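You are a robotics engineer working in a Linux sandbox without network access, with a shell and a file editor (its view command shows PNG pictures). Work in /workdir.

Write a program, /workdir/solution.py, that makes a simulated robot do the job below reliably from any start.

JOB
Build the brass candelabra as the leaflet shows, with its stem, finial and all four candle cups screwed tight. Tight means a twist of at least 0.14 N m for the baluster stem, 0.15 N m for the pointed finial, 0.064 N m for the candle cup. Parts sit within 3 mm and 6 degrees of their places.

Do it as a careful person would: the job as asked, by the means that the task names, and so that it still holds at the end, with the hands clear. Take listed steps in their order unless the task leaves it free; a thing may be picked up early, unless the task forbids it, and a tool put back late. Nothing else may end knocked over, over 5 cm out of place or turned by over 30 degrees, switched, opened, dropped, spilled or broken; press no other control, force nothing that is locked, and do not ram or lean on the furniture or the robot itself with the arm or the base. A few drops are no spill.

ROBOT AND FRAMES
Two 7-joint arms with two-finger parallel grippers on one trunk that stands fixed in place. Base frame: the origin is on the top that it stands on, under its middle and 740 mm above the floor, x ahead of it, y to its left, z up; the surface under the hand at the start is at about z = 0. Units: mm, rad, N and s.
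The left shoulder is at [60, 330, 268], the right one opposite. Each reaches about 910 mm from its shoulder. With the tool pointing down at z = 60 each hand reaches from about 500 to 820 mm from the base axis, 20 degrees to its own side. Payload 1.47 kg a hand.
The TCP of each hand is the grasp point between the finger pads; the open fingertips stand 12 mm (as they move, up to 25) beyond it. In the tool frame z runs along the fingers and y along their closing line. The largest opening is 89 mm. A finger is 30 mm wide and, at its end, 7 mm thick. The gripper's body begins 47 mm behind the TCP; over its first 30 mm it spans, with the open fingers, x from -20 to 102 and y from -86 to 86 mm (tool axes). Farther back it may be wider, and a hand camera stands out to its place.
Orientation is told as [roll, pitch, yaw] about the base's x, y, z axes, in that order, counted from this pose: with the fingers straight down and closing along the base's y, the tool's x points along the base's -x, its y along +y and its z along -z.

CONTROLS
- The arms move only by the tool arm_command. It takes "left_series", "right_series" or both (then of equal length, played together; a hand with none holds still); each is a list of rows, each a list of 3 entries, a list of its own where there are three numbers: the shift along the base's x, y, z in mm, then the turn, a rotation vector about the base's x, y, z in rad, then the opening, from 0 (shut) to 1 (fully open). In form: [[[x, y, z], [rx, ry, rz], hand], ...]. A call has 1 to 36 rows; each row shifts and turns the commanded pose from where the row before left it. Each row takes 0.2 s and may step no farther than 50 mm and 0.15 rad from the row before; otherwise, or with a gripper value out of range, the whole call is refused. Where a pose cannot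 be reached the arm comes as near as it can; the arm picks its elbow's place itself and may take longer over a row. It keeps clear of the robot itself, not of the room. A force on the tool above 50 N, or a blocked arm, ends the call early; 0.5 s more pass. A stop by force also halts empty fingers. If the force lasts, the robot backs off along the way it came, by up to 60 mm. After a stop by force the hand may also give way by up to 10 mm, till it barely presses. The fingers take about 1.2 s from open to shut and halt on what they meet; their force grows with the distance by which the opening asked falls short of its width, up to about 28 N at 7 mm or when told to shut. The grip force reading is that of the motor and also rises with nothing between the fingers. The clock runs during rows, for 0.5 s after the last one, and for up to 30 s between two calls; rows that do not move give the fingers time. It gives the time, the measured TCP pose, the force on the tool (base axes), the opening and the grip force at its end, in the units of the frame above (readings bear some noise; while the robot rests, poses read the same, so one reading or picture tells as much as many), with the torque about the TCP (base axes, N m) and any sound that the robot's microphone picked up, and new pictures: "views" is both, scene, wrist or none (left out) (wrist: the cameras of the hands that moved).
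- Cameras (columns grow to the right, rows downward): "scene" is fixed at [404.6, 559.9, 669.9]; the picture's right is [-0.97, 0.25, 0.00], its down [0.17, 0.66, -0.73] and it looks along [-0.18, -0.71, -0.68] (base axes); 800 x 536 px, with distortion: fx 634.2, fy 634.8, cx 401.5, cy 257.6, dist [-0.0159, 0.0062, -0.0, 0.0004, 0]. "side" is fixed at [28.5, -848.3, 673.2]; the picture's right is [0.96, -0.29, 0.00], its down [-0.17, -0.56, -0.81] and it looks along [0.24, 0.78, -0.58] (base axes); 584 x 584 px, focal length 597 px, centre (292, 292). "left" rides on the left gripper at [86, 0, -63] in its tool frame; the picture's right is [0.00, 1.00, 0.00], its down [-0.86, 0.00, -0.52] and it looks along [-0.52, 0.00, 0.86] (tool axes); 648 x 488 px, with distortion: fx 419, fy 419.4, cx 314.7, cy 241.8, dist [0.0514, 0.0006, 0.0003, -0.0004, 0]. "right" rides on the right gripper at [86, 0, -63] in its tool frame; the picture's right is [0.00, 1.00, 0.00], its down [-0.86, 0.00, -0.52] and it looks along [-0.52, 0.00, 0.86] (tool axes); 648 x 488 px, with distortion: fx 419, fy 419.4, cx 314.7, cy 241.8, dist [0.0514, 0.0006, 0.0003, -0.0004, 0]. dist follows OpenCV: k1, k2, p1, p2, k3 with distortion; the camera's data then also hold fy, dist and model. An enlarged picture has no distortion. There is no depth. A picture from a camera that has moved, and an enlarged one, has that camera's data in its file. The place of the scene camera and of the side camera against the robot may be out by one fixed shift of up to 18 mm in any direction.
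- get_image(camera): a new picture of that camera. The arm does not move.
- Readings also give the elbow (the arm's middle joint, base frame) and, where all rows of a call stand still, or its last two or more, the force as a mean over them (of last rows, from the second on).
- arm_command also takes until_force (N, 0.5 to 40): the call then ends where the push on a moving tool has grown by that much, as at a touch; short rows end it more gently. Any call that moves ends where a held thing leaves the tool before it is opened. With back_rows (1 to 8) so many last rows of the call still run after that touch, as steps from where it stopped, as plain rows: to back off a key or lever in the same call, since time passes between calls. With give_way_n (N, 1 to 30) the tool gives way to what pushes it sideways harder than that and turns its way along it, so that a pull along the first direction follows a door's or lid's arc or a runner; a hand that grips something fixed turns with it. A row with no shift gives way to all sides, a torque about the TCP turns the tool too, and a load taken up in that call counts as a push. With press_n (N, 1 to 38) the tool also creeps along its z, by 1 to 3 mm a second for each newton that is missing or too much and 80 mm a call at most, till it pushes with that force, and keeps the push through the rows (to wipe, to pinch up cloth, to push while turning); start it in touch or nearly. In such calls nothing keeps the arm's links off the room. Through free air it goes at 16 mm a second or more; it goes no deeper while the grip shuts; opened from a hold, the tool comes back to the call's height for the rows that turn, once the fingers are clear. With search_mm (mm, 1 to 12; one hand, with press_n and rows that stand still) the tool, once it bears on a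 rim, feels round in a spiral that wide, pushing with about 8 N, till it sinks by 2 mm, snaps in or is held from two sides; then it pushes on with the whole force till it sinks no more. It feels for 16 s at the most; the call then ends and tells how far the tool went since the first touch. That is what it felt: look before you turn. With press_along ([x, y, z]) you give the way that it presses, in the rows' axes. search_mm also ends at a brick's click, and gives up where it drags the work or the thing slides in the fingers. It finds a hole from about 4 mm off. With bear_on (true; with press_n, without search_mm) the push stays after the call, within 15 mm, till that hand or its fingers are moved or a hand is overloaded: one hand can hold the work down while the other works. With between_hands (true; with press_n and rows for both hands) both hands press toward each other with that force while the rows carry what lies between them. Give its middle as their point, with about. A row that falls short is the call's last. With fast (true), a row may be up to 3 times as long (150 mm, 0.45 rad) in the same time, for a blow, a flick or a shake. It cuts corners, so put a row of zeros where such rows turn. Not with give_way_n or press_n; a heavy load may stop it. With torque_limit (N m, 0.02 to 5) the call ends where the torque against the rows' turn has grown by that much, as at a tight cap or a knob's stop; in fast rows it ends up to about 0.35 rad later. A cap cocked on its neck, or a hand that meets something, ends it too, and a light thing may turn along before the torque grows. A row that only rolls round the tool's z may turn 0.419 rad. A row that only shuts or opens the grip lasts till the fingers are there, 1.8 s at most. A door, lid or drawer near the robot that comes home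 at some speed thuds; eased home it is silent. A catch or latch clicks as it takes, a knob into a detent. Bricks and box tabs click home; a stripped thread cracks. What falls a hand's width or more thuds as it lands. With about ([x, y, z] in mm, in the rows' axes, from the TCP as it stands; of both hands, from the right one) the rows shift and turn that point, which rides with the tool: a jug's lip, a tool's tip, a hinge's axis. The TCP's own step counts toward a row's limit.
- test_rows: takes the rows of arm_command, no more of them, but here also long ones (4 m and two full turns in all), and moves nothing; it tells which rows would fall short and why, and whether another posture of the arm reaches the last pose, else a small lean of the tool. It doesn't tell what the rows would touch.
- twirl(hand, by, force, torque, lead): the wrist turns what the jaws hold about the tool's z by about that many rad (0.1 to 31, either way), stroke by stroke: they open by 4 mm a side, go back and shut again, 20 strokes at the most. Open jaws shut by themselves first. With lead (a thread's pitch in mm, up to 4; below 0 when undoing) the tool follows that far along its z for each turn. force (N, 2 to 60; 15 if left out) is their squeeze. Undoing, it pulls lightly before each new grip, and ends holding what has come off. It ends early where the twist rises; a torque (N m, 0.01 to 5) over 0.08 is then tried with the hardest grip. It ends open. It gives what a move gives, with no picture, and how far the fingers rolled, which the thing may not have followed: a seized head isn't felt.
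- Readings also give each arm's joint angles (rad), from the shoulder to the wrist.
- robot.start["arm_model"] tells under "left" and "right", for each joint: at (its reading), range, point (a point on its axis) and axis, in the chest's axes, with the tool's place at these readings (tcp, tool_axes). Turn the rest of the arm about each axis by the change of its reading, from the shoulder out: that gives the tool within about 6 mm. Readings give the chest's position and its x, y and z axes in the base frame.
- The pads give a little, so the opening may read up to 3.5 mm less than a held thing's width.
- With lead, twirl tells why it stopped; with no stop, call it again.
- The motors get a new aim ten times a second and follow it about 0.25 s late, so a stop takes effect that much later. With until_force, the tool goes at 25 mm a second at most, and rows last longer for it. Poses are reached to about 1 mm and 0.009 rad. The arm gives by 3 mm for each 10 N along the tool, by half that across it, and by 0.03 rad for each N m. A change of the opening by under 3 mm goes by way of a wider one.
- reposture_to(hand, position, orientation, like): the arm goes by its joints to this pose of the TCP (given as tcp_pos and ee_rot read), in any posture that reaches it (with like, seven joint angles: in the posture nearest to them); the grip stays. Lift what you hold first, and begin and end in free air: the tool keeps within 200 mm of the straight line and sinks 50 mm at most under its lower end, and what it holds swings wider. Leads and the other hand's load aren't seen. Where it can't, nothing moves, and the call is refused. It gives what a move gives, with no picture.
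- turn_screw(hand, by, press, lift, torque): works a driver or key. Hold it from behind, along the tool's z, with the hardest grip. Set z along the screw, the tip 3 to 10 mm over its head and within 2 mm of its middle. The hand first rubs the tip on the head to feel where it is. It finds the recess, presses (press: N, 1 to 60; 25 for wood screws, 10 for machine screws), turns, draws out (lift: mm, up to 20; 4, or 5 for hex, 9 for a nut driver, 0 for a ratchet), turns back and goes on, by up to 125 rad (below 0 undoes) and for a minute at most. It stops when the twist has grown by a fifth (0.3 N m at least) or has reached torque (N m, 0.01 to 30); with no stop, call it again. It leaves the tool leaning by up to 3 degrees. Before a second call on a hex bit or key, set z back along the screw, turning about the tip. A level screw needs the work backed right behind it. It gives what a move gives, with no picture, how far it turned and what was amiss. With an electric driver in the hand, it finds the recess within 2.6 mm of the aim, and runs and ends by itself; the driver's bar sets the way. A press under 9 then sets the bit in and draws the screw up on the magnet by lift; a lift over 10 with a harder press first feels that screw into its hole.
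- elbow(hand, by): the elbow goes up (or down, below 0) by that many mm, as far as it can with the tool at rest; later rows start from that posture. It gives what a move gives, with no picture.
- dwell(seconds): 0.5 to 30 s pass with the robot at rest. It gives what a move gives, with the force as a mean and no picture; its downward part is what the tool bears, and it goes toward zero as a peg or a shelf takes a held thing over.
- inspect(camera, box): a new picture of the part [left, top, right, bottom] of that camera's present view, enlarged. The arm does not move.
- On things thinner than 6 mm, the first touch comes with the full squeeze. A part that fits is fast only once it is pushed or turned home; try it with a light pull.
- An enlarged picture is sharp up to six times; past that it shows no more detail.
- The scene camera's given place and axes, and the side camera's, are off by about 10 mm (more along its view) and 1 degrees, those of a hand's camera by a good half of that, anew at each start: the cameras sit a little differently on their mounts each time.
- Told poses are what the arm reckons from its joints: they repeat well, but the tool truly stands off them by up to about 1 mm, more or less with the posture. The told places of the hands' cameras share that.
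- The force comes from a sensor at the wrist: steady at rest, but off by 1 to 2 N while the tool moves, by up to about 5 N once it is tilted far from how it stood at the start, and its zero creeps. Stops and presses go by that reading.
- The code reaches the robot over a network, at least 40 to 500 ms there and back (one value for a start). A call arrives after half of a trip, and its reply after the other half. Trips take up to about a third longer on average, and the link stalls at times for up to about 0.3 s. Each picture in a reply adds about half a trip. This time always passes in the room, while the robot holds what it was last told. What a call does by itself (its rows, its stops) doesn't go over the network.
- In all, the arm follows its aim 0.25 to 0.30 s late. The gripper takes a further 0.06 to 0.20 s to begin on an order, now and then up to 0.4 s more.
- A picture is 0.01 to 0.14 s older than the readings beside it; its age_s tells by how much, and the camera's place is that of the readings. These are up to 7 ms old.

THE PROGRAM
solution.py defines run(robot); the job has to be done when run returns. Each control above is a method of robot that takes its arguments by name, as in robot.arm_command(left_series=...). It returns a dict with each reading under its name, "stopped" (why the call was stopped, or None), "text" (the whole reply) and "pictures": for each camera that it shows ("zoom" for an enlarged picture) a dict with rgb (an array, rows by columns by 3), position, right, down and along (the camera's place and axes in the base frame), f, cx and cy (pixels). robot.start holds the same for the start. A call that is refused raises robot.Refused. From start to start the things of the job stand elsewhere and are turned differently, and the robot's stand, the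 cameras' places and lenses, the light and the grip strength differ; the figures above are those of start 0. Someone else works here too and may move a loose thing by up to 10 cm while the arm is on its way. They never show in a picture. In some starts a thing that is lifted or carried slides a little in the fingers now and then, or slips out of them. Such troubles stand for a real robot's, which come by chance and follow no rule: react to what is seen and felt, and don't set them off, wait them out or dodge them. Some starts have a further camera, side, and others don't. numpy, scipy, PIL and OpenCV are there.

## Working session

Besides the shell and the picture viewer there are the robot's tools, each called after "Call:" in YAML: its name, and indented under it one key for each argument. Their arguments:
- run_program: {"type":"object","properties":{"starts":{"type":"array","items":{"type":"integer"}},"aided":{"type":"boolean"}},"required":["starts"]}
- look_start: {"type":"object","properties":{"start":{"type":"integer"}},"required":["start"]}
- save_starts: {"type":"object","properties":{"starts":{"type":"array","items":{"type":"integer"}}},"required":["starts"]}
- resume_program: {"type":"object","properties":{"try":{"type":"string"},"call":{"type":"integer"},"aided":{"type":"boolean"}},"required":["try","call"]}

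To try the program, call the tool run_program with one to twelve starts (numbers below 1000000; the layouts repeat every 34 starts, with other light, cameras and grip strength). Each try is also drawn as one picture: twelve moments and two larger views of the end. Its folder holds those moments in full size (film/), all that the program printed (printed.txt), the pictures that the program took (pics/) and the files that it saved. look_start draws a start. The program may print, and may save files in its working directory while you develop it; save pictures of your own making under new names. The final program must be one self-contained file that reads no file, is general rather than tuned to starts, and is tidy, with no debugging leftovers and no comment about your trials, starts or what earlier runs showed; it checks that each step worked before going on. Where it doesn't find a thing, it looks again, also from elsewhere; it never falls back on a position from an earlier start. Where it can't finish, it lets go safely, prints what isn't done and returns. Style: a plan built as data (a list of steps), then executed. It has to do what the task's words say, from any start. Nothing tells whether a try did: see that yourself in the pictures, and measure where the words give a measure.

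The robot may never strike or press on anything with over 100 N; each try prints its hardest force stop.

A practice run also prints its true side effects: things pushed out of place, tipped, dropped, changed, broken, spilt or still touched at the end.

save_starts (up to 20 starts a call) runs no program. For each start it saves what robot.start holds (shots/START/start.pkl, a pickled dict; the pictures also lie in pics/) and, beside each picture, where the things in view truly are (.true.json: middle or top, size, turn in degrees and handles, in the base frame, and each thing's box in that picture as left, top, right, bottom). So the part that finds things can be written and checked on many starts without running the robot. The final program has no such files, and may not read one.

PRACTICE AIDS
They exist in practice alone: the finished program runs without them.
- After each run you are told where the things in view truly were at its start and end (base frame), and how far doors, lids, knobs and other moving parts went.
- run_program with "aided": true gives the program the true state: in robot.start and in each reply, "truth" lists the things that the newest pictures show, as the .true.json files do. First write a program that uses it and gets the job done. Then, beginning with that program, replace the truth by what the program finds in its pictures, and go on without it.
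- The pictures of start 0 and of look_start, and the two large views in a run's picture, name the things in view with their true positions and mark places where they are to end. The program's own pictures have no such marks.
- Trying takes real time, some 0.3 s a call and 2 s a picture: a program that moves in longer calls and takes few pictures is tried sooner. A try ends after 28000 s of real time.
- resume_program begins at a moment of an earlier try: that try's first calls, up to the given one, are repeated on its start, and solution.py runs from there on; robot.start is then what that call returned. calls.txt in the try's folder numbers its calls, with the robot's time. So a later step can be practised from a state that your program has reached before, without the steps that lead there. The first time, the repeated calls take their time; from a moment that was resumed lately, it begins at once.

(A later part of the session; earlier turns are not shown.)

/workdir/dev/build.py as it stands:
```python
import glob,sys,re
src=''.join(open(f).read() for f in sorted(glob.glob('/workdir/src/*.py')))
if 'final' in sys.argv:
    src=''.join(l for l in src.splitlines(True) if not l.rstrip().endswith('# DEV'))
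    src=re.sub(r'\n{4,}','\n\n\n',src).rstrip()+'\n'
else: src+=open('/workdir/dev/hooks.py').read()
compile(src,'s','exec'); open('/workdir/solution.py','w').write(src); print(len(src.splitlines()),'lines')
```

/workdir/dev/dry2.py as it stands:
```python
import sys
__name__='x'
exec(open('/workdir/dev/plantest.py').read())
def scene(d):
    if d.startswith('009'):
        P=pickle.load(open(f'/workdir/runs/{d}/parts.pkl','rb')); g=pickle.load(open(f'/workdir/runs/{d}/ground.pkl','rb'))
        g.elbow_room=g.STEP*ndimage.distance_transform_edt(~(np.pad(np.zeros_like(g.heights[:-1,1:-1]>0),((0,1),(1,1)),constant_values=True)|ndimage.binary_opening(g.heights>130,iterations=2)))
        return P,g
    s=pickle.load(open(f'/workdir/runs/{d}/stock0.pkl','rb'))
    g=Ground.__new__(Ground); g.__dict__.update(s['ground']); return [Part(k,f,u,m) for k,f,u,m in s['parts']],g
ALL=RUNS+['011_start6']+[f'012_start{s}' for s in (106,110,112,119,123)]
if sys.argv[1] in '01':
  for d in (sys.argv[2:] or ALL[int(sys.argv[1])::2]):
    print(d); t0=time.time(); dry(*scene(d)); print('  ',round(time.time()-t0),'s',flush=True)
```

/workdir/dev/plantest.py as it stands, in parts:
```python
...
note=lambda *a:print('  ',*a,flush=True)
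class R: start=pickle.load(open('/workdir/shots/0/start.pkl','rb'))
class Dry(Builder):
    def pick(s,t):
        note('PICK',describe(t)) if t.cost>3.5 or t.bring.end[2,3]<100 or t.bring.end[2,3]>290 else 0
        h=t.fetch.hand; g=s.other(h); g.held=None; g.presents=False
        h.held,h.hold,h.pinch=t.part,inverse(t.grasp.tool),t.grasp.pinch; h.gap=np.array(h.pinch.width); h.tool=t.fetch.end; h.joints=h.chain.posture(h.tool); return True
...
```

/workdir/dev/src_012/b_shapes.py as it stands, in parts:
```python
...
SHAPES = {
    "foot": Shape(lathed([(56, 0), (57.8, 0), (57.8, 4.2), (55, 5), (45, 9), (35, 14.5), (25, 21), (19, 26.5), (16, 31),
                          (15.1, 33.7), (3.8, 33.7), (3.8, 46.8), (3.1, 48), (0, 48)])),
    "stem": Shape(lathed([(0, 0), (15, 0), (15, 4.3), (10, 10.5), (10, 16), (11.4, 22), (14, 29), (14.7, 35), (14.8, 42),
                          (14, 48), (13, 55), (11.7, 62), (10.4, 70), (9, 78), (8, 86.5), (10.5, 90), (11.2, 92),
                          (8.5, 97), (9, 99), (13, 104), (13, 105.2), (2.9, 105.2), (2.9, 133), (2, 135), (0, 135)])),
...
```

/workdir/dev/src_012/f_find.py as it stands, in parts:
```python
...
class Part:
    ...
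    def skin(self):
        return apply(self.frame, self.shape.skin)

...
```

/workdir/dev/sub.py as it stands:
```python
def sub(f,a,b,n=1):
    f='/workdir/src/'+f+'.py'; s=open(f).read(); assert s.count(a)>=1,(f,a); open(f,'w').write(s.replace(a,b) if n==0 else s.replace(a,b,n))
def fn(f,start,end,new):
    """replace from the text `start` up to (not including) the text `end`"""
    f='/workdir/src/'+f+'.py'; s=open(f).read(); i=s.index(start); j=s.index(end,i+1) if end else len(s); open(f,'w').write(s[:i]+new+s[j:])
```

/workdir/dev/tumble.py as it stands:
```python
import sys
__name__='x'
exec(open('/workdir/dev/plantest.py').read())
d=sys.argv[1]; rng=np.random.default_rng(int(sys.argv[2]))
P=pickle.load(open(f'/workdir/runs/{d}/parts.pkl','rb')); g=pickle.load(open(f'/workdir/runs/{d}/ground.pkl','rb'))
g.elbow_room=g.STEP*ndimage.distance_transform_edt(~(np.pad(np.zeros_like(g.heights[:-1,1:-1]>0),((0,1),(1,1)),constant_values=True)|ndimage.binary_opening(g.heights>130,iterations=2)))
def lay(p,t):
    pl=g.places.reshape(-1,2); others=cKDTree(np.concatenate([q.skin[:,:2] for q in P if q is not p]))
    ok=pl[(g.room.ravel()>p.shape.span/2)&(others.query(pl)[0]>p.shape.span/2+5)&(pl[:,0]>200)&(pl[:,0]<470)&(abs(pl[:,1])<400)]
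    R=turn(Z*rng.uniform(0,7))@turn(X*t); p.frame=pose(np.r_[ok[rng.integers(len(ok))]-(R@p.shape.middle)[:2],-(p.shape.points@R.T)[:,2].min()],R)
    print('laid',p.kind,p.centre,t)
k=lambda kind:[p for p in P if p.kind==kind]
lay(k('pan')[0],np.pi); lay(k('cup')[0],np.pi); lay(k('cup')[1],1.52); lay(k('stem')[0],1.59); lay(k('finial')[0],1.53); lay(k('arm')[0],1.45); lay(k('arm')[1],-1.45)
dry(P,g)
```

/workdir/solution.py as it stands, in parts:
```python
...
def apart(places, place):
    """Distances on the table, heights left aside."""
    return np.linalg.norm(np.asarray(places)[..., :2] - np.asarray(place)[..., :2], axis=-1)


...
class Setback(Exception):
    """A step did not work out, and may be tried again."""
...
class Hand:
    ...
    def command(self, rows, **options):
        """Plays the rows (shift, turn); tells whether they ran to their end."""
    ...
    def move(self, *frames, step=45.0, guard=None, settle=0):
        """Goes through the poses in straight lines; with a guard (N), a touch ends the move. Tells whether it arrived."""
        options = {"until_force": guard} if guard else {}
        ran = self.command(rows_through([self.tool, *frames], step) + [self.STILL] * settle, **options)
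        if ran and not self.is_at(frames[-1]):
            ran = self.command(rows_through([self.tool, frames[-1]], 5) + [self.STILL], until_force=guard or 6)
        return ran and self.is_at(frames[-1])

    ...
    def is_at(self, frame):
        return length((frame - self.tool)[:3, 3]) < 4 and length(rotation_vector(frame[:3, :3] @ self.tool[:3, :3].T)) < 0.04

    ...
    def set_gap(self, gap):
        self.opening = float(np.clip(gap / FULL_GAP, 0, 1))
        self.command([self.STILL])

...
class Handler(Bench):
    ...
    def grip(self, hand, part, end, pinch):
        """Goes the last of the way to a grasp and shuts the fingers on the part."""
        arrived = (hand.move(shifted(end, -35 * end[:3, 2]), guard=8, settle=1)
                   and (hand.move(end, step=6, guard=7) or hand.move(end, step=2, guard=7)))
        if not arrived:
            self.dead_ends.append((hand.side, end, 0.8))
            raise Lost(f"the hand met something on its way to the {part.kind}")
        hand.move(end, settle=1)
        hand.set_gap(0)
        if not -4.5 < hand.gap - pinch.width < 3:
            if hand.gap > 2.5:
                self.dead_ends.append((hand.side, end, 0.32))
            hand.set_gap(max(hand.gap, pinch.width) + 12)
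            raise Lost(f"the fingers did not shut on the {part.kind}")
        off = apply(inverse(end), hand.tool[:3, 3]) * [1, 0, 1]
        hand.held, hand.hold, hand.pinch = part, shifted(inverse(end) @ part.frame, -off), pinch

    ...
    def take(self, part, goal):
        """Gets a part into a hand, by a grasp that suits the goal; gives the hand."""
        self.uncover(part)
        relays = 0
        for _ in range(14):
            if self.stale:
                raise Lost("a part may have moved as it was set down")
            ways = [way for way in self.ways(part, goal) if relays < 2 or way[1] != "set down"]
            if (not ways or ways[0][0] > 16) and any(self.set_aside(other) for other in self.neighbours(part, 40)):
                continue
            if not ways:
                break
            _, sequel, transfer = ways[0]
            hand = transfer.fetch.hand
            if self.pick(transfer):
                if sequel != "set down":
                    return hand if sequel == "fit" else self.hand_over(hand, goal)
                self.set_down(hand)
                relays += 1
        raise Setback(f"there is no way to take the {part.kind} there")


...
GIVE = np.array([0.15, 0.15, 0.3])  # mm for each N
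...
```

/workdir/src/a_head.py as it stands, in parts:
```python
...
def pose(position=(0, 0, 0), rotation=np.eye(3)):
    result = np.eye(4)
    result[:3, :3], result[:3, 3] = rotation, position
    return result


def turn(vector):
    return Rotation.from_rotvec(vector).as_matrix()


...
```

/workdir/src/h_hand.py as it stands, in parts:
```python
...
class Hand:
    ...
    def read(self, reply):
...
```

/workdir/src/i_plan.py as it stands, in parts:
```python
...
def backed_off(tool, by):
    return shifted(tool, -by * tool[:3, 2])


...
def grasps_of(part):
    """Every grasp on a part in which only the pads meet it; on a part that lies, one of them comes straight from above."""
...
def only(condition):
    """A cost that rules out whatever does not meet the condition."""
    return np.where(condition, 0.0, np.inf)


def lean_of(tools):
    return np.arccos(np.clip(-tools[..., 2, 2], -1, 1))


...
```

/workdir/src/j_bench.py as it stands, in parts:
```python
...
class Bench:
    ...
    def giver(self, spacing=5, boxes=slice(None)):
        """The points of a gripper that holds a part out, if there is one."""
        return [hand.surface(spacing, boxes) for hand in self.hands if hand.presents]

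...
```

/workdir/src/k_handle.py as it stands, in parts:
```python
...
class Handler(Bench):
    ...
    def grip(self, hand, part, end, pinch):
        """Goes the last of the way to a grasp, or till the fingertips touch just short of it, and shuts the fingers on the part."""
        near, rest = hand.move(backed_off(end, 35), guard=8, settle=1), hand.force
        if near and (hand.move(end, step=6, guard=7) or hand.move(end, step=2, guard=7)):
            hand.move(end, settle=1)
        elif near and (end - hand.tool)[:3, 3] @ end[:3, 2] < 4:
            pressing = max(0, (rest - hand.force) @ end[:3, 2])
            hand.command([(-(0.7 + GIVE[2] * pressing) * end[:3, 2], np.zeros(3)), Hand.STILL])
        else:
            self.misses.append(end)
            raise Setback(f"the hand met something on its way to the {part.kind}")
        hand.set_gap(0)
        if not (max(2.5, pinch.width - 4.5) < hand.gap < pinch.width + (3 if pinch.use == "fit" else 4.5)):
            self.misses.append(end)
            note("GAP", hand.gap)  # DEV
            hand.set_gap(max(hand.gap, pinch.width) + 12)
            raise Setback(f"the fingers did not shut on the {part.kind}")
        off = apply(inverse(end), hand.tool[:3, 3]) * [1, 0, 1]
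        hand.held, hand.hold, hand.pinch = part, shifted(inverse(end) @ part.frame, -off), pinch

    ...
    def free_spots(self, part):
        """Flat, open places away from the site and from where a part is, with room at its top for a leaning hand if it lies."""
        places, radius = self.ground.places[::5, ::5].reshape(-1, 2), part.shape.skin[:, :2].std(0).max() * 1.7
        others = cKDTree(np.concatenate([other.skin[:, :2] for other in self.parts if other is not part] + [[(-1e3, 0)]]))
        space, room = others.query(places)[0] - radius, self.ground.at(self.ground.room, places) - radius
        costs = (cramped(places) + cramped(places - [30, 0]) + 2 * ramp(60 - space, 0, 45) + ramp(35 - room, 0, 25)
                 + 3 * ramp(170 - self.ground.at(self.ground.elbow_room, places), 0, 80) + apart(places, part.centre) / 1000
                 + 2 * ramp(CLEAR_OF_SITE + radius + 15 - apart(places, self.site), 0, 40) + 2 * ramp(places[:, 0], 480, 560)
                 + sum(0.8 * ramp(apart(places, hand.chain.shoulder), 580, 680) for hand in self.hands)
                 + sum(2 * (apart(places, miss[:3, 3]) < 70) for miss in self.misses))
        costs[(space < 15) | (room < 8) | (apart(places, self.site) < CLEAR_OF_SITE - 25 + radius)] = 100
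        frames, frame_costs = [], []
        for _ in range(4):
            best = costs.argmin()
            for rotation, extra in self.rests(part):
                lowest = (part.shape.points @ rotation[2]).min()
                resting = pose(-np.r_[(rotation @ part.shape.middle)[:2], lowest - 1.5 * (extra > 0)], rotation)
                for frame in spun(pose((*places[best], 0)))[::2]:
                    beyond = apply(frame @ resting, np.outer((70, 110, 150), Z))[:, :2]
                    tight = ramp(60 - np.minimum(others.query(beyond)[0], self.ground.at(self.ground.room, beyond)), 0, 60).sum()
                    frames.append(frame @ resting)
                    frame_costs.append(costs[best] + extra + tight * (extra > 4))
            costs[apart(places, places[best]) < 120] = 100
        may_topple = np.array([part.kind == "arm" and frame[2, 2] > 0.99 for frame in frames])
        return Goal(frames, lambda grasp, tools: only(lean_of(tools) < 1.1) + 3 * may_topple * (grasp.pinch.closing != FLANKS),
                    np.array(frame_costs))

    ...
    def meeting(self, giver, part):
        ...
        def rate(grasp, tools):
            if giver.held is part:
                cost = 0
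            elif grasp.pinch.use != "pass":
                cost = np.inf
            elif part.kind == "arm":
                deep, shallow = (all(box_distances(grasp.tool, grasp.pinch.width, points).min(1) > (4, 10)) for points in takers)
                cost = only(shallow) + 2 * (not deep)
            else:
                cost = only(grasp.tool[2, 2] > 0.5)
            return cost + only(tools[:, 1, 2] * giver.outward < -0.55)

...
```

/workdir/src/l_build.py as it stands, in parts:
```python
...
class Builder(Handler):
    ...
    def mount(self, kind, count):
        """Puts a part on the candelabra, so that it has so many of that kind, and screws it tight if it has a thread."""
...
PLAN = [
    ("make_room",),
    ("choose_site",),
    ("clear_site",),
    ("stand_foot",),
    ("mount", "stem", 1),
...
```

```bash
cd /workdir && cat > /tmp/e5.py <<'E'
exec(open('/workdir/dev/sub.py').read())
sub('k_handle',"> (4, 10))","> (4, 6.5))")
sub('k_handle',"only(tools[:, 1, 2] * giver.outward < -0.55)","only((tools[:, 1, 2] * giver.outward < -0.55) & (lean_of(tools) < 2.15))")
E
python3 /tmp/e5.py; sed -i 's/if t.cost>3.5 or t.bring.end\[2,3\]<100 or t.bring.end\[2,3\]>290 else 0/if t.cost>THR or (THR<4 and (t.bring.end[2,3]<100 or t.bring.end[2,3]>290)) else 0/; s/^class R:/THR=float(os.environ.get("THR",3.5))\nclass R:/' dev/plantest.py
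(THR=6 timeout 400 python3 dev/dry2.py 0 > /tmp/d0.txt 2>&1 &  THR=6 timeout 400 python3 dev/dry2.py 1 > /tmp/d1.txt 2>&1; wait); (timeout 150 python3 dev/tumble.py 009_start25 0 > /tmp/d2.txt 2>&1 & THR=20 timeout 150 python3 dev/tumble.py 009_start1 1 > /tmp/d3.txt 2>&1; wait); cat /tmp/d[0123].txt | grep -v "SITE\|^laid" | sed 's/  */ /g; s/\. / /g; s/\.\]/]/g' | cut -c1-150
```

```text
009_start0
 PICK arm [102 24 41] tilt 21 pinch 4 cost 7.0 fetch l[109 46 84] lean 15 c0.1 bring l[473 316 62] lean 15 c4.9
 PICK pan [ 158 -319 21] tilt 0 pinch 0 cost 6.6 fetch l[ 166 -320 38] lean 30 c2.0 bring l[197 -67 208] lean 30 c1.3
 17 s
009_start4
 32 s
009_start10
 PICK arm [378 278 12] tilt 112 pinch 3 cost 6.1 fetch r[372 323 40] lean 31 c0.9 bring r[364 208 28] lean 0 c4.2
 PICK arm [285 477 34] tilt 1 pinch 1 cost 8.6 fetch l[269 482 55] lean 1 c1.5 bring l[456 440 190] lean 0 c0.0
 PICK arm [126 439 29] tilt 0 pinch 2 cost 8.3 fetch l[ 91 460 40] lean 45 c1.6 bring l[400 195 40] lean 45 c3.2
 30 s
009_start25
 13 s
011_start6
 21 s
012_start110
 PICK arm [135 244 29] tilt 1 pinch 4 cost 10.1 fetch r[162 262 62] lean 14 c2.0 bring r[414 0 62] lean 15 c6.6
 PICK arm [213 368 8] tilt 81 pinch 4 cost 6.5 fetch l[233 405 32] lean 14 c1.6 bring l[414 -2 354] lean 81 c1.1
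 20 s
012_start119
 15 s
009_start1
 13 s
009_start7
 PICK arm [187 241 35] tilt 0 pinch 1 cost 7.6 fetch r[195 226 56] lean 0 c2.5 bring r[294 44 190] lean 0 c0.0
 25 s
009_start17
 15 s
009_start33
 PICK arm [357 259 12] tilt 78 pinch 3 cost 7.1 fetch r[341 213 34] lean 8 c0.1 bring r[413 10 306] lean 78 c3.2
 25 s
012_start106
 21 s
012_start112
 PICK arm [378 277 12] tilt 112 pinch 3 cost 6.1 fetch r[373 323 40] lean 31 c0.9 bring r[364 208 28] lean 0 c4.2
 PICK arm [286 476 35] tilt 1 pinch 1 cost 9.4 fetch l[269 482 56] lean 1 c1.3 bring l[456 440 190] lean 0 c0.0
 PICK arm [126 439 29] tilt 1 pinch 2 cost 8.2 fetch l[ 91 459 40] lean 45 c1.5 bring l[400 195 40] lean 45 c3.1
 30 s
012_start123
 PICK arm [129 206 29] tilt 0 pinch 0 cost 6.4 fetch l[124 207 42] lean 30 c1.6 bring l[495 443 42] lean 30 c3.4
 22 s
 PICK cup [ 134 -146 21] tilt 0 pinch 0 cost 2.2 fetch l[ 134 -146 45] lean 0 c1.7 bring l[460 280 45] lean 0 c1.3
 PICK pan [ 388 -128 5] tilt 180 pinch 3 cost 12.4 fetch l[ 388 -128 25] lean 0 c0.0 bring l[480 460 26] lean 0 c9.4
 PICK foot [ 275 -140 24] tilt 0 pinch 0 cost 0.0 fetch l[ 275 -140 60] lean 0 c0.0 bring l[ 272 -128 60] lean 0 c0.0
 PICK stem [432 -36 14] tilt 91 pinch 2 cost 7.4 fetch l[430 -18 33] lean 30 c0.1 bring l[489 376 49] lean 61 c4.0
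 PICK finial [ 468 -368 12] tilt 88 pinch 2 cost 7.3 fetch l[ 454 -361 31] lean 45 c0.6 bring l[398 220 51] lean 43 c3.6
 PICK arm [ 216 -260 8] tilt 83 pinch 4 cost 5.2 fetch l[ 246 -241 29] lean 15 c0.7 bring l[360 38 348] lean 98 c1.5
 PICK arm [344 4 8] tilt 83 pinch 3 cost 1.3 fetch l[395 1 27] lean 0 c0.0 bring l[359 43 304] lean 83 c1.3
 PICK pan [480 460 7] tilt 180 pinch 3 cost 5.1 fetch l[480 460 26] lean 0 c0.0 bring l[370 17 325] lean 120 c2.1
 PICK cup [ 188 -409 21] tilt 0 pinch 0 cost 4.1 fetch r[ 189 -414 43] lean 30 c1.1 bring r[419 46 43] lean 30 c1.5
 PICK cup [276 244 13] tilt 87 pinch 0 cost 8.4 fetch r[277 232 26] lean 0 c0.0 bring r[421 28 27] lean 0 c8.3
 PICK cup [420 40 15] tilt 87 pinch 2 cost 6.8 fetch l[422 26 34] lean 30 c0.5 bring l[429 24 36] lean 57 c3.3
 SETBACK ('mount', 'cup', 3) there is no way to take the cup there
 SETBACK ('mount', 'cup', 2) there is no way to take the cup there
```

```bash
cd /workdir && cat > /tmp/t.py <<'E'
import sys; sys.argv=['x','9']
exec(open('/workdir/dev/dry2.py').read())
P,g=scene('009_start25'); b=Dry(R); b.parts=[p for p in P if p.kind in('foot','stem','hub','finial','arm')]; b.ground=g; b.stale=False
note=lambda *a:None
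for step in PLAN[1:11]: getattr(b,step[0])(*step[1:])
note=lambda *a: print(*a) if a[0]=='PICK' else 0; THR=0
for t,yaw in ((np.pi,0),(1.52,0),(1.52,2),(1.52,4)):
    Rm=turn(Z*yaw)@turn(X*t); p=Part('cup',pose(np.r_[330,200,0]-Rm@SHAPES['cup'].middle,Rm)); p.frame[2,3]-=p.skin[:,2].min()
    b.parts.append(p); print(t,yaw,len(grasps_of(p)))
    try: b.mount('cup',1)
    except Setback as e: print(e)
    b.parts.pop(); b.misses.clear()
E
python3 /tmp/t.py | sed 's/  */ /g; s/\. / /g; s/\.\]/]/g' | cut -c1-150
```

```text
3.141592653589793 0 360
PICK cup [330 200 21] tilt 180 pinch 3 cost 22.7 fetch r[344 200 34] lean 30 c0.2 bring r[311 233 30] lean 60 c14.8
PICK cup [300 240 16] tilt 90 pinch 0 cost 8.2 fetch r[289 246 27] lean 0 c0.0 bring r[406 29 27] lean 0 c8.2
there is no way to take the cup there
1.52 0 40
PICK cup [330 200 13] tilt 87 pinch 2 cost 7.3 fetch l[330 186 32] lean 30 c0.2 bring l[318 240 36] lean 57 c3.3
PICK cup [300 240 21] tilt 0 pinch 0 cost 0.0 fetch r[300 240 45] lean 0 c0.0 bring r[275 -49 232] lean 0 c0.0
1.52 2 40
PICK cup [330 200 13] tilt 87 pinch 2 cost 7.4 fetch l[343 206 32] lean 30 c0.2 bring l[318 240 36] lean 57 c3.3
PICK cup [300 240 21] tilt 0 pinch 0 cost 0.0 fetch r[300 240 45] lean 0 c0.0 bring r[275 -49 232] lean 0 c0.0
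1.52 4 40
PICK cup [330 200 13] tilt 87 pinch 2 cost 11.3 fetch r[322 213 32] lean 15 c0.0 bring r[473 273 34] lean 15 c9.3
PICK cup [460 280 15] tilt 87 pinch 2 cost 6.6 fetch l[474 277 34] lean 30 c0.0 bring l[318 240 36] lean 57 c3.4
PICK cup [300 240 21] tilt 0 pinch 0 cost 0.0 fetch r[300 240 45] lean 0 c0.0 bring r[275 -49 232] lean 0 c0.0
```

```bash
cd /workdir && cat > /tmp/e6.py <<'E'
exec(open('/workdir/dev/sub.py').read())
fn('k_handle','        near, rest = hand.move(','        hand.set_gap(0)\n        if not (max','''        near, rest = hand.move(backed_off(end, 35), guard=8, settle=1), hand.force
        arrived = near and (hand.move(end, step=6, guard=7) or hand.move(end, step=2, guard=7))
        if not hand.is_at(end):
            self.misses.append(end)
            raise Setback(f"the hand met something on its way to the {part.kind}")
        pressing = max(0, (rest - hand.force) @ end[:3, 2])
        if arrived and pressing < 2.5:
            hand.move(end, settle=1)
        else:
            note("TOUCH", pressing, (end - hand.tool)[:3, 3])  # DEV
            hand.command([(-(0.7 + GIVE[2] * pressing) * end[:3, 2], np.zeros(3)), Hand.STILL])
''')
sub('k_handle',"+ sum(2 * (apart(places, miss[:3, 3]) < 70) for miss in self.misses))","+ sum(2 * (apart(places, miss[:3, 3]) < 70) for miss in self.misses) + (apart(places, part.centre) < 60))")
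sub('k_handle',"relays < 2","relays < 3")
E
python3 /tmp/e6.py; python3 dev/build.py; python3 -c "import pyflakes" 2>&1; cp solution.py dev/solution_014.py; THR=20 timeout 200 python3 dev/dry2.py 0 009_start25
```

```text
2068 lines
Traceback (most recent call last):
  File "<string>", line 1, in <module>
    import pyflakes
ModuleNotFoundError: No module named 'pyflakes'
009_start25
   SITE [ 274.87 -140.13   24.09] 4.0 [ 296. -116.] 2.6603801
   13 s
```

```bash
cd /workdir && cat > dev/lint.py <<'E'
import ast,builtins,symtable,sys,re
src=open('/workdir/solution.py').read(); tree=ast.parse(src); top=symtable.symtable(src,'s','exec')
G={s.get_name() for s in top.get_symbols() if s.is_assigned() or s.is_imported() or s.is_namespace()}|set(dir(builtins))
used=set()
def walk(t):
    for s in t.get_symbols():
        if s.is_referenced() and (s.is_global() or t is top):
            used.add(s.get_name())
            if s.get_name() not in G: print('undefined',s.get_name(),'in',t.get_name())
        if t is not top and t.get_type()=='function' and s.is_local() and not s.is_referenced() and s.get_name() not in('_','self','.0') and not any(s.get_name() in [x.get_name() for x in c.get_symbols()] for c in t.get_children()): print('unused local',s.get_name(),'in',t.get_name())
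    for c in t.get_children(): walk(c)
walk(top); print('unused globals',sorted(G-set(dir(builtins))-used))
defs={n.name for n in ast.walk(tree) if isinstance(n,ast.FunctionDef)}|{n.attr for n in ast.walk(tree) if isinstance(n,ast.Attribute) and isinstance(n.ctx,ast.Store)}|{n.target.id for n in ast.walk(tree) if isinstance(n,ast.AnnAssign)}|{n.id for c in ast.walk(tree) if isinstance(c,ast.ClassDef) for a in c.body if isinstance(a,ast.Assign) for n in ast.walk(a) if isinstance(n,ast.Name)}
loads=[n for n in ast.walk(tree) if isinstance(n,ast.Attribute) and isinstance(n.ctx,ast.Load)]
print('unknown attrs',sorted({n.attr for n in loads if isinstance(n.value,ast.Name) and n.value.id in('self','hand','giver','part','grasp','pinch','planner','goal','route','transfer','joint') and n.attr not in defs}))
print('unused defs',sorted(d for d in defs if d not in {n.attr for n in loads} and d not in used and not d.startswith('__') and len(re.findall(r'\b'+d+r'\b',src))<2))
print('long lines',[i+1 for i,l in enumerate(src.split('\n')) if len(l)>140][:30])
E
python3 dev/lint.py
```

```text
unused local step in resample
unused local tools in links
unused local image in edge_marks
unused local sideways in edge_marks
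unused local lines in edge_marks
unused local spots in upright_poses
unused local probes in tumbled_poses
unused local probes in views_of
unused local repeat in best_fit
unused local lowest in __init__
unused local ring in __init__
unused local kind in loose
unused local kind in mounted
unused local spacing in giver
unused local boxes in giver
unused local frame in spun
unused local pivot in check_grasp
unused local within in neighbours
unused local tree in neighbours
unused local relays in take
unused local beyond in site_costs
unused local lifted in choose_site
unused local grasp in lambda
unused local tools in lambda
unused local height in stand_foot
unused local grasp in lambda
unused local goal in revisit
unused local grasp in lambda
unused local tools in lambda
unused local a in record
unused local o in record
unused globals []
unknown attrs []
unused defs []
long lines [732, 1170, 1711, 1798, 2039, 2041, 2044, 2046, 2056]
```

Call:
run_program:
  starts: [140,144,146,157,145,159]

```text
start 140: the program ran to its end; ended at 1913 s after 1108 calls; force stops 0; side effects: none; picture: runs/014_start140/film.png
truly, at the start (base frame, mm): candelabra foot middle [388.0, 2.0, 24.0], turned -10.0 degrees; arm hub middle [222.0, 11.0, 9.0], turned -20.0 degrees; scroll arm middle [173.0, 215.0, 12.0], turned 86.0 degrees; drip pan middle [270.0, -125.0, 21.0], turned -97.0 degrees; scroll arm middle [390.0, 158.0, 28.0], turned -5.0 degrees; drip pan middle [261.0, -204.0, 21.0], turned -97.0 degrees; scroll arm middle [237.0, 296.0, 34.0], turned -50.0 degrees; drip pan middle [350.0, -134.0, 21.0], turned -97.0 degrees; scroll arm middle [490.0, 72.0, 28.0], turned 100.0 degrees; drip pan middle [340.0, -213.0, 21.0], turned -97.0 degrees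; baluster stem middle [520.0, 285.0, 68.0], turned 57.0 degrees; pointed finial middle [433.0, 246.0, 34.0], turned -141.0 degrees; candle cup middle [513.0, -316.0, 21.0], turned -58.0 degrees; candle cup middle [254.0, -276.0, 21.0], turned 117.0 degrees; candle cup middle [425.0, -195.0, 21.0], turned -140.0 degrees; candle cup middle [366.0, -280.0, 21.0], turned -21.0 degrees
truly, at the end (base frame, mm): candelabra foot middle [344.0, 28.0, 24.0], turned -14.0 degrees; arm hub middle [344.0, 28.0, 148.0], turned 117.0 degrees; scroll arm middle [292.0, 2.0, 167.0], turned -153.0 degrees; drip pan middle [262.0, -14.0, 189.0], turned 147.0 degrees; scroll arm middle [318.0, 79.0, 167.0], turned 117.0 degrees; drip pan middle [385.0, -54.0, 189.0], turned 101.0 degrees; scroll arm middle [369.0, -23.0, 167.0], turned -64.0 degrees; drip pan middle [303.0, 110.0, 189.0], turned 27.0 degrees; scroll arm middle [395.0, 54.0, 167.0], turned 27.0 degrees; drip pan middle [426.0, 69.0, 189.0], turned 131.0 degrees; baluster stem middle [344.0, 28.0, 102.0], turned -38.0 degrees; pointed finial middle [344.0, 28.0, 191.0], turned -31.0 degrees; candle cup middle [384.0, -55.0, 206.0], turned 124.0 degrees; candle cup middle [261.0, -13.0, 206.0], turned -165.0 degrees; candle cup middle [426.0, 69.0, 206.0], turned -18.0 degrees; candle cup middle [302.0, 111.0, 206.0], turned 118.0 degrees
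mount('cup', 3): the arm is not where it was
mount('cup', 3): the arm is not where it was
The candelabra is built.

start 144: the program ran to its end; ended at 1851 s after 1115 calls; force stops 0; side effects: none; picture: runs/014_start144/film.png
truly, at the start (base frame, mm): candelabra foot middle [317.0, 139.0, 24.0], turned -87.0 degrees; arm hub middle [466.0, 160.0, 9.0], turned -33.0 degrees; scroll arm middle [211.0, 368.0, 8.0], turned 84.0 degrees; drip pan middle [270.0, -72.0, 21.0], turned -86.0 degrees; scroll arm middle [471.0, 397.0, 28.0], turned -74.0 degrees; drip pan middle [277.0, -152.0, 21.0], turned -86.0 degrees; scroll arm middle [134.0, 244.0, 28.0], turned 40.0 degrees; drip pan middle [350.0, -66.0, 21.0], turned -86.0 degrees; scroll arm middle [199.0, 141.0, 28.0], turned -146.0 degrees; drip pan middle [356.0, -146.0, 21.0], turned -86.0 degrees; baluster stem middle [325.0, 12.0, 68.0], turned 76.0 degrees; pointed finial middle [421.0, -169.0, 34.0], turned 13.0 degrees; candle cup middle [427.0, 83.0, 21.0], turned -55.0 degrees; candle cup middle [208.0, -78.0, 21.0], turned 107.0 degrees; candle cup middle [474.0, -93.0, 21.0], turned 119.0 degrees; candle cup middle [523.0, -165.0, 21.0], turned 179.0 degrees
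truly, at the end (base frame, mm): candelabra foot middle [321.0, 208.0, 24.0], turned -86.0 degrees; arm hub middle [321.0, 209.0, 148.0], turned 6.0 degrees; scroll arm middle [264.0, 202.0, 167.0], turned -174.0 degrees; drip pan middle [413.0, 218.0, 189.0], turned 80.0 degrees; scroll arm middle [327.0, 151.0, 167.0], turned -84.0 degrees; drip pan middle [230.0, 197.0, 189.0], turned -85.0 degrees; scroll arm middle [315.0, 266.0, 167.0], turned 96.0 degrees; drip pan middle [331.0, 117.0, 189.0], turned 142.0 degrees; scroll arm middle [378.0, 215.0, 167.0], turned 6.0 degrees; drip pan middle [312.0, 300.0, 189.0], turned -173.0 degrees; baluster stem middle [321.0, 208.0, 102.0], turned 134.0 degrees; pointed finial middle [321.0, 208.0, 191.0], turned -71.0 degrees; candle cup middle [331.0, 117.0, 206.0], turned 170.0 degrees; candle cup middle [413.0, 218.0, 206.0], turned 157.0 degrees; candle cup middle [311.0, 300.0, 206.0], turned -40.0 degrees; candle cup middle [229.0, 197.0, 206.0], turned -113.0 degrees
stand_foot(): the fingers did not shut on the foot
stand_foot(): the foot is no longer where it was
The candelabra is built.

start 146: the program ran to its end; ended at 3093 s after 2117 calls; force stops 213, the hardest at 101 N; side effects: none; picture: runs/014_start146/film.png
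truly, at the start (base frame, mm): candelabra foot middle [234.0, 281.0, 24.0], turned 161.0 degrees; arm hub middle [427.0, 287.0, 9.0], turned 17.0 degrees; scroll arm middle [117.0, 562.0, 28.0], turned 36.0 degrees; drip pan middle [204.0, 101.0, 21.0], turned -82.0 degrees; scroll arm middle [126.0, 439.0, 28.0], turned -30.0 degrees; drip pan middle [215.0, 21.0, 21.0], turned -82.0 degrees; scroll arm middle [378.0, 278.0, 12.0], turned -59.0 degrees; drip pan middle [283.0, 111.0, 21.0], turned -82.0 degrees; scroll arm middle [285.0, 477.0, 36.0], turned -18.0 degrees; drip pan middle [294.0, 32.0, 21.0], turned -82.0 degrees; baluster stem middle [462.0, 548.0, 68.0], turned 24.0 degrees; pointed finial middle [471.0, 197.0, 34.0], turned 40.0 degrees; candle cup middle [447.0, 82.0, 21.0], turned 179.0 degrees; candle cup middle [358.0, 43.0, 21.0], turned 175.0 degrees; candle cup middle [509.0, 37.0, 21.0], turned -152.0 degrees; candle cup middle [594.0, 47.0, 21.0], turned 87.0 degrees
truly, at the end (base frame, mm): candelabra foot middle [428.0, 413.0, 24.0], turned 164.0 degrees; arm hub middle [428.0, 413.0, 148.0], turned 151.0 degrees; scroll arm middle [378.0, 441.0, 167.0], turned 151.0 degrees; drip pan middle [385.0, 333.0, 189.0], turned 32.0 degrees; scroll arm middle [401.0, 363.0, 167.0], turned -119.0 degrees; drip pan middle [509.0, 370.0, 189.0], turned 18.0 degrees; scroll arm middle [479.0, 385.0, 167.0], turned -29.0 degrees; drip pan middle [348.0, 457.0, 189.0], turned 92.0 degrees; scroll arm middle [456.0, 463.0, 167.0], turned 61.0 degrees; drip pan middle [472.0, 493.0, 189.0], turned 137.0 degrees; baluster stem middle [428.0, 413.0, 102.0], turned 42.0 degrees; pointed finial middle [428.0, 413.0, 191.0], turned -73.0 degrees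; candle cup middle [384.0, 332.0, 206.0], turned -40.0 degrees; candle cup middle [347.0, 458.0, 206.0], turned 160.0 degrees; candle cup middle [472.0, 494.0, 206.0], turned 114.0 degrees; candle cup middle [509.0, 369.0, 206.0], turned -29.0 degrees
mount('arm', 1): the arm does not go on
mount('arm', 1): the arm has slipped out of the fingers
mount('arm', 4): no arm is to be seen
mount('cup', 2): the arm is not where it was
mount('cup', 4): the arm is not where it was
mount('cup', 4): the cup has slipped out of the fingers
The candelabra is built.

start 157: the program ran to its end; ended at 2742 s after 1493 calls; force stops 0; side effects: none; picture: runs/014_start157/film.png
truly, at the start (base frame, mm): candelabra foot middle [341.0, -56.0, 24.0], turned -11.0 degrees; arm hub middle [390.0, 119.0, 9.0], turned 43.0 degrees; scroll arm middle [472.0, 312.0, 12.0], turned -47.0 degrees; drip pan middle [214.0, -192.0, 21.0], turned -88.0 degrees; scroll arm middle [166.0, 65.0, 28.0], turned -111.0 degrees; drip pan middle [216.0, -272.0, 21.0], turned -88.0 degrees; scroll arm middle [129.0, 207.0, 28.0], turned -10.0 degrees; drip pan middle [294.0, -190.0, 21.0], turned -88.0 degrees; scroll arm middle [307.0, 125.0, 28.0], turned 36.0 degrees; drip pan middle [296.0, -270.0, 21.0], turned -88.0 degrees; baluster stem middle [309.0, 65.0, 68.0], turned 0.0 degrees; pointed finial middle [375.0, -277.0, 34.0], turned -32.0 degrees; candle cup middle [444.0, -263.0, 21.0], turned -19.0 degrees; candle cup middle [150.0, -186.0, 21.0], turned -174.0 degrees; candle cup middle [444.0, -85.0, 21.0], turned -97.0 degrees; candle cup middle [445.0, 23.0, 21.0], turned -43.0 degrees
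truly, at the end (base frame, mm): candelabra foot middle [288.0, -21.0, 24.0], turned -16.0 degrees; arm hub middle [288.0, -21.0, 148.0], turned -157.0 degrees; scroll arm middle [310.0, -74.0, 167.0], turned -67.0 degrees; drip pan middle [373.0, 15.0, 189.0], turned -67.0 degrees; scroll arm middle [235.0, -44.0, 167.0], turned -157.0 degrees; drip pan middle [253.0, 63.0, 189.0], turned -81.0 degrees; scroll arm middle [341.0, 1.0, 167.0], turned 23.0 degrees; drip pan middle [323.0, -106.0, 189.0], turned 22.0 degrees; scroll arm middle [266.0, 32.0, 167.0], turned 113.0 degrees; drip pan middle [204.0, -57.0, 189.0], turned 6.0 degrees; baluster stem middle [288.0, -21.0, 102.0], turned -19.0 degrees; pointed finial middle [288.0, -21.0, 191.0], turned 135.0 degrees; candle cup middle [252.0, 64.0, 206.0], turned -47.0 degrees; candle cup middle [324.0, -106.0, 206.0], turned -34.0 degrees; candle cup middle [373.0, 15.0, 206.0], turned 113.0 degrees; candle cup middle [203.0, -57.0, 206.0], turned 39.0 degrees
mount('arm', 4): the arm cannot be fitted as it is held
mount('arm', 4): the arm does not go on
mount('pan', 3): the pan has slipped out of the fingers
mount('cup', 2): the arm is not where it was
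mount('cup', 2): the arm is not where it was
The candelabra is built.

start 145: the program ran to its end; ended at 2070 s after 1242 calls; force stops 0; side effects: none; picture: runs/014_start145/film.png
truly, at the start (base frame, mm): candelabra foot middle [141.0, 32.0, 24.0], turned -89.0 degrees; arm hub middle [419.0, 120.0, 9.0], turned 10.0 degrees; scroll arm middle [105.0, 218.0, 28.0], turned -85.0 degrees; drip pan middle [207.0, -201.0, 21.0], turned -91.0 degrees; scroll arm middle [358.0, 340.0, 28.0], turned 167.0 degrees; drip pan middle [206.0, -281.0, 21.0], turned -91.0 degrees; scroll arm middle [278.0, -86.0, 28.0], turned -178.0 degrees; drip pan middle [287.0, -202.0, 21.0], turned -91.0 degrees; scroll arm middle [168.0, 211.0, 8.0], turned 82.0 degrees; drip pan middle [286.0, -282.0, 21.0], turned -91.0 degrees; baluster stem middle [287.0, 120.0, 68.0], turned -160.0 degrees; pointed finial middle [120.0, -109.0, 34.0], turned 160.0 degrees; candle cup middle [260.0, 31.0, 21.0], turned -165.0 degrees; candle cup middle [396.0, -225.0, 21.0], turned -22.0 degrees; candle cup middle [280.0, -142.0, 21.0], turned -34.0 degrees; candle cup middle [210.0, 140.0, 21.0], turned -12.0 degrees
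truly, at the end (base frame, mm): candelabra foot middle [345.0, 42.0, 24.0], turned -102.0 degrees; arm hub middle [345.0, 42.0, 148.0], turned -157.0 degrees; scroll arm middle [397.0, 65.0, 167.0], turned 23.0 degrees; drip pan middle [309.0, 126.0, 189.0], turned 98.0 degrees; scroll arm middle [368.0, -11.0, 167.0], turned -67.0 degrees; drip pan middle [381.0, -42.0, 189.0], turned 17.0 degrees; scroll arm middle [322.0, 94.0, 167.0], turned 113.0 degrees; drip pan middle [428.0, 78.0, 189.0], turned 69.0 degrees; scroll arm middle [292.0, 19.0, 167.0], turned -157.0 degrees; drip pan middle [261.0, 4.0, 189.0], turned 176.0 degrees; baluster stem middle [345.0, 42.0, 102.0], turned -162.0 degrees; pointed finial middle [345.0, 42.0, 191.0], turned -123.0 degrees; candle cup middle [429.0, 79.0, 206.0], turned 47.0 degrees; candle cup middle [260.0, 5.0, 206.0], turned 160.0 degrees; candle cup middle [308.0, 126.0, 206.0], turned 130.0 degrees; candle cup middle [381.0, -43.0, 206.0], turned 54.0 degrees
stand_foot(): the fingers did not shut on the foot
stand_foot(): the foot is no longer where it was
stand_foot(): the foot has slipped out of the fingers
mount('cup', 4): the arm is not where it was
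The candelabra is built.

start 159: the program ran to its end; ended at 1933 s after 1190 calls; force stops 0; side effects: none; picture: runs/014_start159/film.png
truly, at the start (base frame, mm): candelabra foot middle [294.0, -30.0, 24.0], turned -106.0 degrees; arm hub middle [437.0, 21.0, 9.0], turned 48.0 degrees; scroll arm middle [311.0, 155.0, 28.0], turned -2.0 degrees; drip pan middle [284.0, -156.0, 21.0], turned -126.0 degrees; scroll arm middle [164.0, 254.0, 8.0], turned 174.0 degrees; drip pan middle [237.0, -221.0, 21.0], turned -126.0 degrees; scroll arm middle [371.0, 276.0, 36.0], turned -141.0 degrees; drip pan middle [349.0, -203.0, 21.0], turned -126.0 degrees; scroll arm middle [170.0, 137.0, 28.0], turned 167.0 degrees; drip pan middle [301.0, -268.0, 21.0], turned -126.0 degrees; baluster stem middle [467.0, -104.0, 68.0], turned -128.0 degrees; pointed finial middle [190.0, 49.0, 34.0], turned 131.0 degrees; candle cup middle [268.0, 102.0, 21.0], turned 113.0 degrees; candle cup middle [447.0, -201.0, 21.0], turned 44.0 degrees; candle cup middle [121.0, -77.0, 21.0], turned 129.0 degrees; candle cup middle [463.0, -311.0, 21.0], turned -109.0 degrees
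truly, at the end (base frame, mm): candelabra foot middle [295.0, -30.0, 24.0], turned -108.0 degrees; arm hub middle [295.0, -29.0, 148.0], turned -159.0 degrees; scroll arm middle [275.0, 24.0, 167.0], turned 111.0 degrees; drip pan middle [262.0, 56.0, 189.0], turned 95.0 degrees; scroll arm middle [316.0, -83.0, 167.0], turned -69.0 degrees; drip pan middle [328.0, -115.0, 189.0], turned 126.0 degrees; scroll arm middle [242.0, -49.0, 167.0], turned -159.0 degrees; drip pan middle [209.0, -61.0, 189.0], turned -9.0 degrees; scroll arm middle [349.0, -9.0, 167.0], turned 21.0 degrees; drip pan middle [382.0, 3.0, 189.0], turned -68.0 degrees; baluster stem middle [295.0, -30.0, 102.0], turned 123.0 degrees; pointed finial middle [295.0, -30.0, 191.0], turned 13.0 degrees; candle cup middle [329.0, -115.0, 206.0], turned 33.0 degrees; candle cup middle [209.0, -61.0, 206.0], turned 9.0 degrees; candle cup middle [262.0, 57.0, 206.0], turned 113.0 degrees; candle cup middle [382.0, 4.0, 206.0], turned 18.0 degrees
mount('cup', 3): the fingers did not shut on the cup
mount('cup', 3): the arm is not where it was
mount('cup', 3): the arm is not where it was
The candelabra is built.
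```

```bash
cd /workdir && grep -n -E "STEP|SETBACK|PICK arm|STOCK" runs/014_start146/log.txt | cut -c1-170 | awk '/arm.*, 1\)/{f=1} f' | head -24; echo; grep -n -i -E "50 N|above|stop by force|over " runs/014_start146/log.txt | head -3 | cut -c1-300; grep -c "stops so far" runs/014_start146/log.txt; cat dev/lg.sh
```

```text
446:[644s c408 r951] STEP ('mount', 'arm', 1)
448:[646s c409 r960] PICK arm [285. 477.  35.] tilt 0 pinch 1 cost 8.2 fetch l[269. 482.  56.] lean 0 c1.3 bring l[393. 431. 189.] lean 0 c0.0
667:[873s c563 r1254] SETBACK mount ('arm', 1) the arm does not go on
685:[896s c579 r1289] PICK arm [280. 220.  29.] tilt 0 pinch 0 cost 2.2 fetch l[292. 213.  44.] lean 0 c1.0 bring l[466. 391. 183.] lean 0 c1.1
713:[928s c606 r1324] SETBACK mount ('arm', 1) the arm has slipped out of the fingers
883:[1257s c853 r1781] STOCK 15 [('pan', [283, 111, 22], 0, 0.39), ('pan', [215, 22, 21], 0, 0.38), ('pan', [294, 32, 22], 0, 0.35), ('pan', [204, 101, 21], 0, 0.34), ('c
884:[1257s c853 r1784] PICK arm [381. 157.   9.] tilt 80 pinch 4 cost 6.6 fetch r[406. 131.  30.] lean 15 c0.0 bring r[360. -37. 349.] lean 95 c3.5
905:[1318s c873 r1836] PICK arm [370.  -0. 334.] tilt 0 pinch 0 cost 2.4 fetch l[380.  10. 349.] lean 0 c0.1 bring l[465. 393. 183.] lean 0 c1.1
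950:[1377s c915 r1916] STEP ('mount', 'arm', 2)
952:[1379s c916 r1926] PICK arm [126. 439.  29.] tilt 0 pinch 2 cost 10.8 fetch l[ 91. 460.  40.] lean 45 c1.6 bring l[405. -20.  40.] lean 45 c5.6
988:[1439s c951 r1990] PICK arm [440.   0.  29.] tilt 0 pinch 0 cost 1.1 fetch l[428.  -7.  44.] lean 0 c0.0 bring l[407. 375. 183.] lean 0 c1.1
1037:[1497s c997 r2062] STEP ('mount', 'arm', 3)
1039:[1499s c998 r2063] PICK arm [118. 562.  29.] tilt 1 pinch 0 cost 2.8 fetch l[106. 554.  44.] lean 1 c1.5 bring l[390. 433. 183.] lean 0 c1.1
1102:[1567s c1053 r2155] STEP ('mount', 'arm', 4)
1104:[1568s c1054 r2156] SETBACK mount ('arm', 4) no arm is to be seen
1173:[1688s c1153 r2330] STOCK 16 [('pan', [204, 101, 21], 0, 0.33), ('pan', [284, 112, 21], 0, 0.29), ('pan', [294, 32, 21], 0, 0.29), ('pan', [215, 22, 21], 0, 0.27), (
1174:[1688s c1153 r2332] PICK arm [351. 217.   9.] tilt 80 pinch 3 cost 2.0 fetch r[378. 175.  27.] lean 1 c0.7 bring r[413.  11. 305.] lean 80 c1.3
1194:[1745s c1172 r2383] PICK arm [370.   0. 335.] tilt 0 pinch 0 cost 1.8 fetch l[380.  10. 350.] lean 0 c0.0 bring l[448. 451. 183.] lean 0 c1.1
1239:[1803s c1214 r2472] STEP ('mount', 'pan', 1)
1290:[1859s c1261 r2560] STEP ('mount', 'pan', 2)
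1330:[1913s c1297 r2624] STEP ('mount', 'pan', 3)
1381:[1982s c1344 r2717] STEP ('mount', 'pan', 4)
1432:[2045s c1391 r2820] STEP ('mount', 'cup', 1)
1522:[2156s c1466 r3001] STEP ('mount', 'cup', 2)

10:[7s c6 r6]   . r [221.9, -806.3, 404.6] [-0.19 -0.14  2.17] F [2.1, 3.1, -0.2] T [-0.22, 0.12, 0.32] g 88.8 q [-1.35  0.35  0.05  1.05  0.12  1.93 -0.28] stops so far: 1, the hardest at 50 N stopped (right hand): the force on the tool passed its limit at 50 N (the readings are from after the stop
11:[9s c7 r8]   . r [188.6, -708.1, 450.1] [0.   0.   1.89] F [0.3, -0.1, 0.1] T [0.02, 0.05, 0.0] g 88.8 q [-1.28 -0.18  0.04  1.59  0.01  1.73 -0.  ] stops so far: 1, the hardest at 50 N
12:[11s c8 r9]   . r [50.0, -729.4, 449.7] [ 0.   -0.    1.54] F [0.0, 0.1, 0.0] T [-0.02, -0.01, 0.0] g 88.8 q [-1.54 -0.18 -0.05  1.59 -0.01  1.73  0.01] stops so far: 1, the hardest at 50 N
1545
#!/bin/bash
# lg.sh RUN FROMCALL TOCALL [raw]
f=/workdir/runs/$1/log.txt
python3 - "$f" "$2" "$3" "$4" <<'PY'
import sys,re
f,a,b,raw=sys.argv[1:5]
for l in open(f):
    m=re.match(r'\[(\d+)s c(\d+) r\d+\] (.*)',l)
    if not m: print(l.rstrip()); continue
    t,c,x=m.groups()
    if not int(a)<=int(c)<=int(b) or x.startswith('test every'): continue
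    if x.startswith('  .'):
        if not raw: continue
        if raw!='q': x=re.sub(r" q \[[^\]]*?(\S+?) *\]",r" q7 \1",x)
        x=x.replace(', ',' ').replace('stopped in row','STOP')
    elif not raw and x.startswith(('TWIST','STROKE')): continue
    print(t,'c'+c,re.sub(r' +',' ',x).replace('[ ','[').replace(' ]',']')[:260])
PY
```

```bash
cd /workdir && python3 - <<'E'
import re
L=open('runs/014_start146/log.txt').read().split('\n'); last=0; prev=None; n=0
for i,l in enumerate(L):
    m=re.search(r'F \[(.*?)\]',l)
    if m:
        f=[float(x) for x in m[1].split(',')]; big=sum(x*x for x in f)**.5>30
        if big and not prev: print('start',i,l[:330])
        if prev and not big: print('end',i,l[:40])
        prev=big
E
```

```text
(no output)
```

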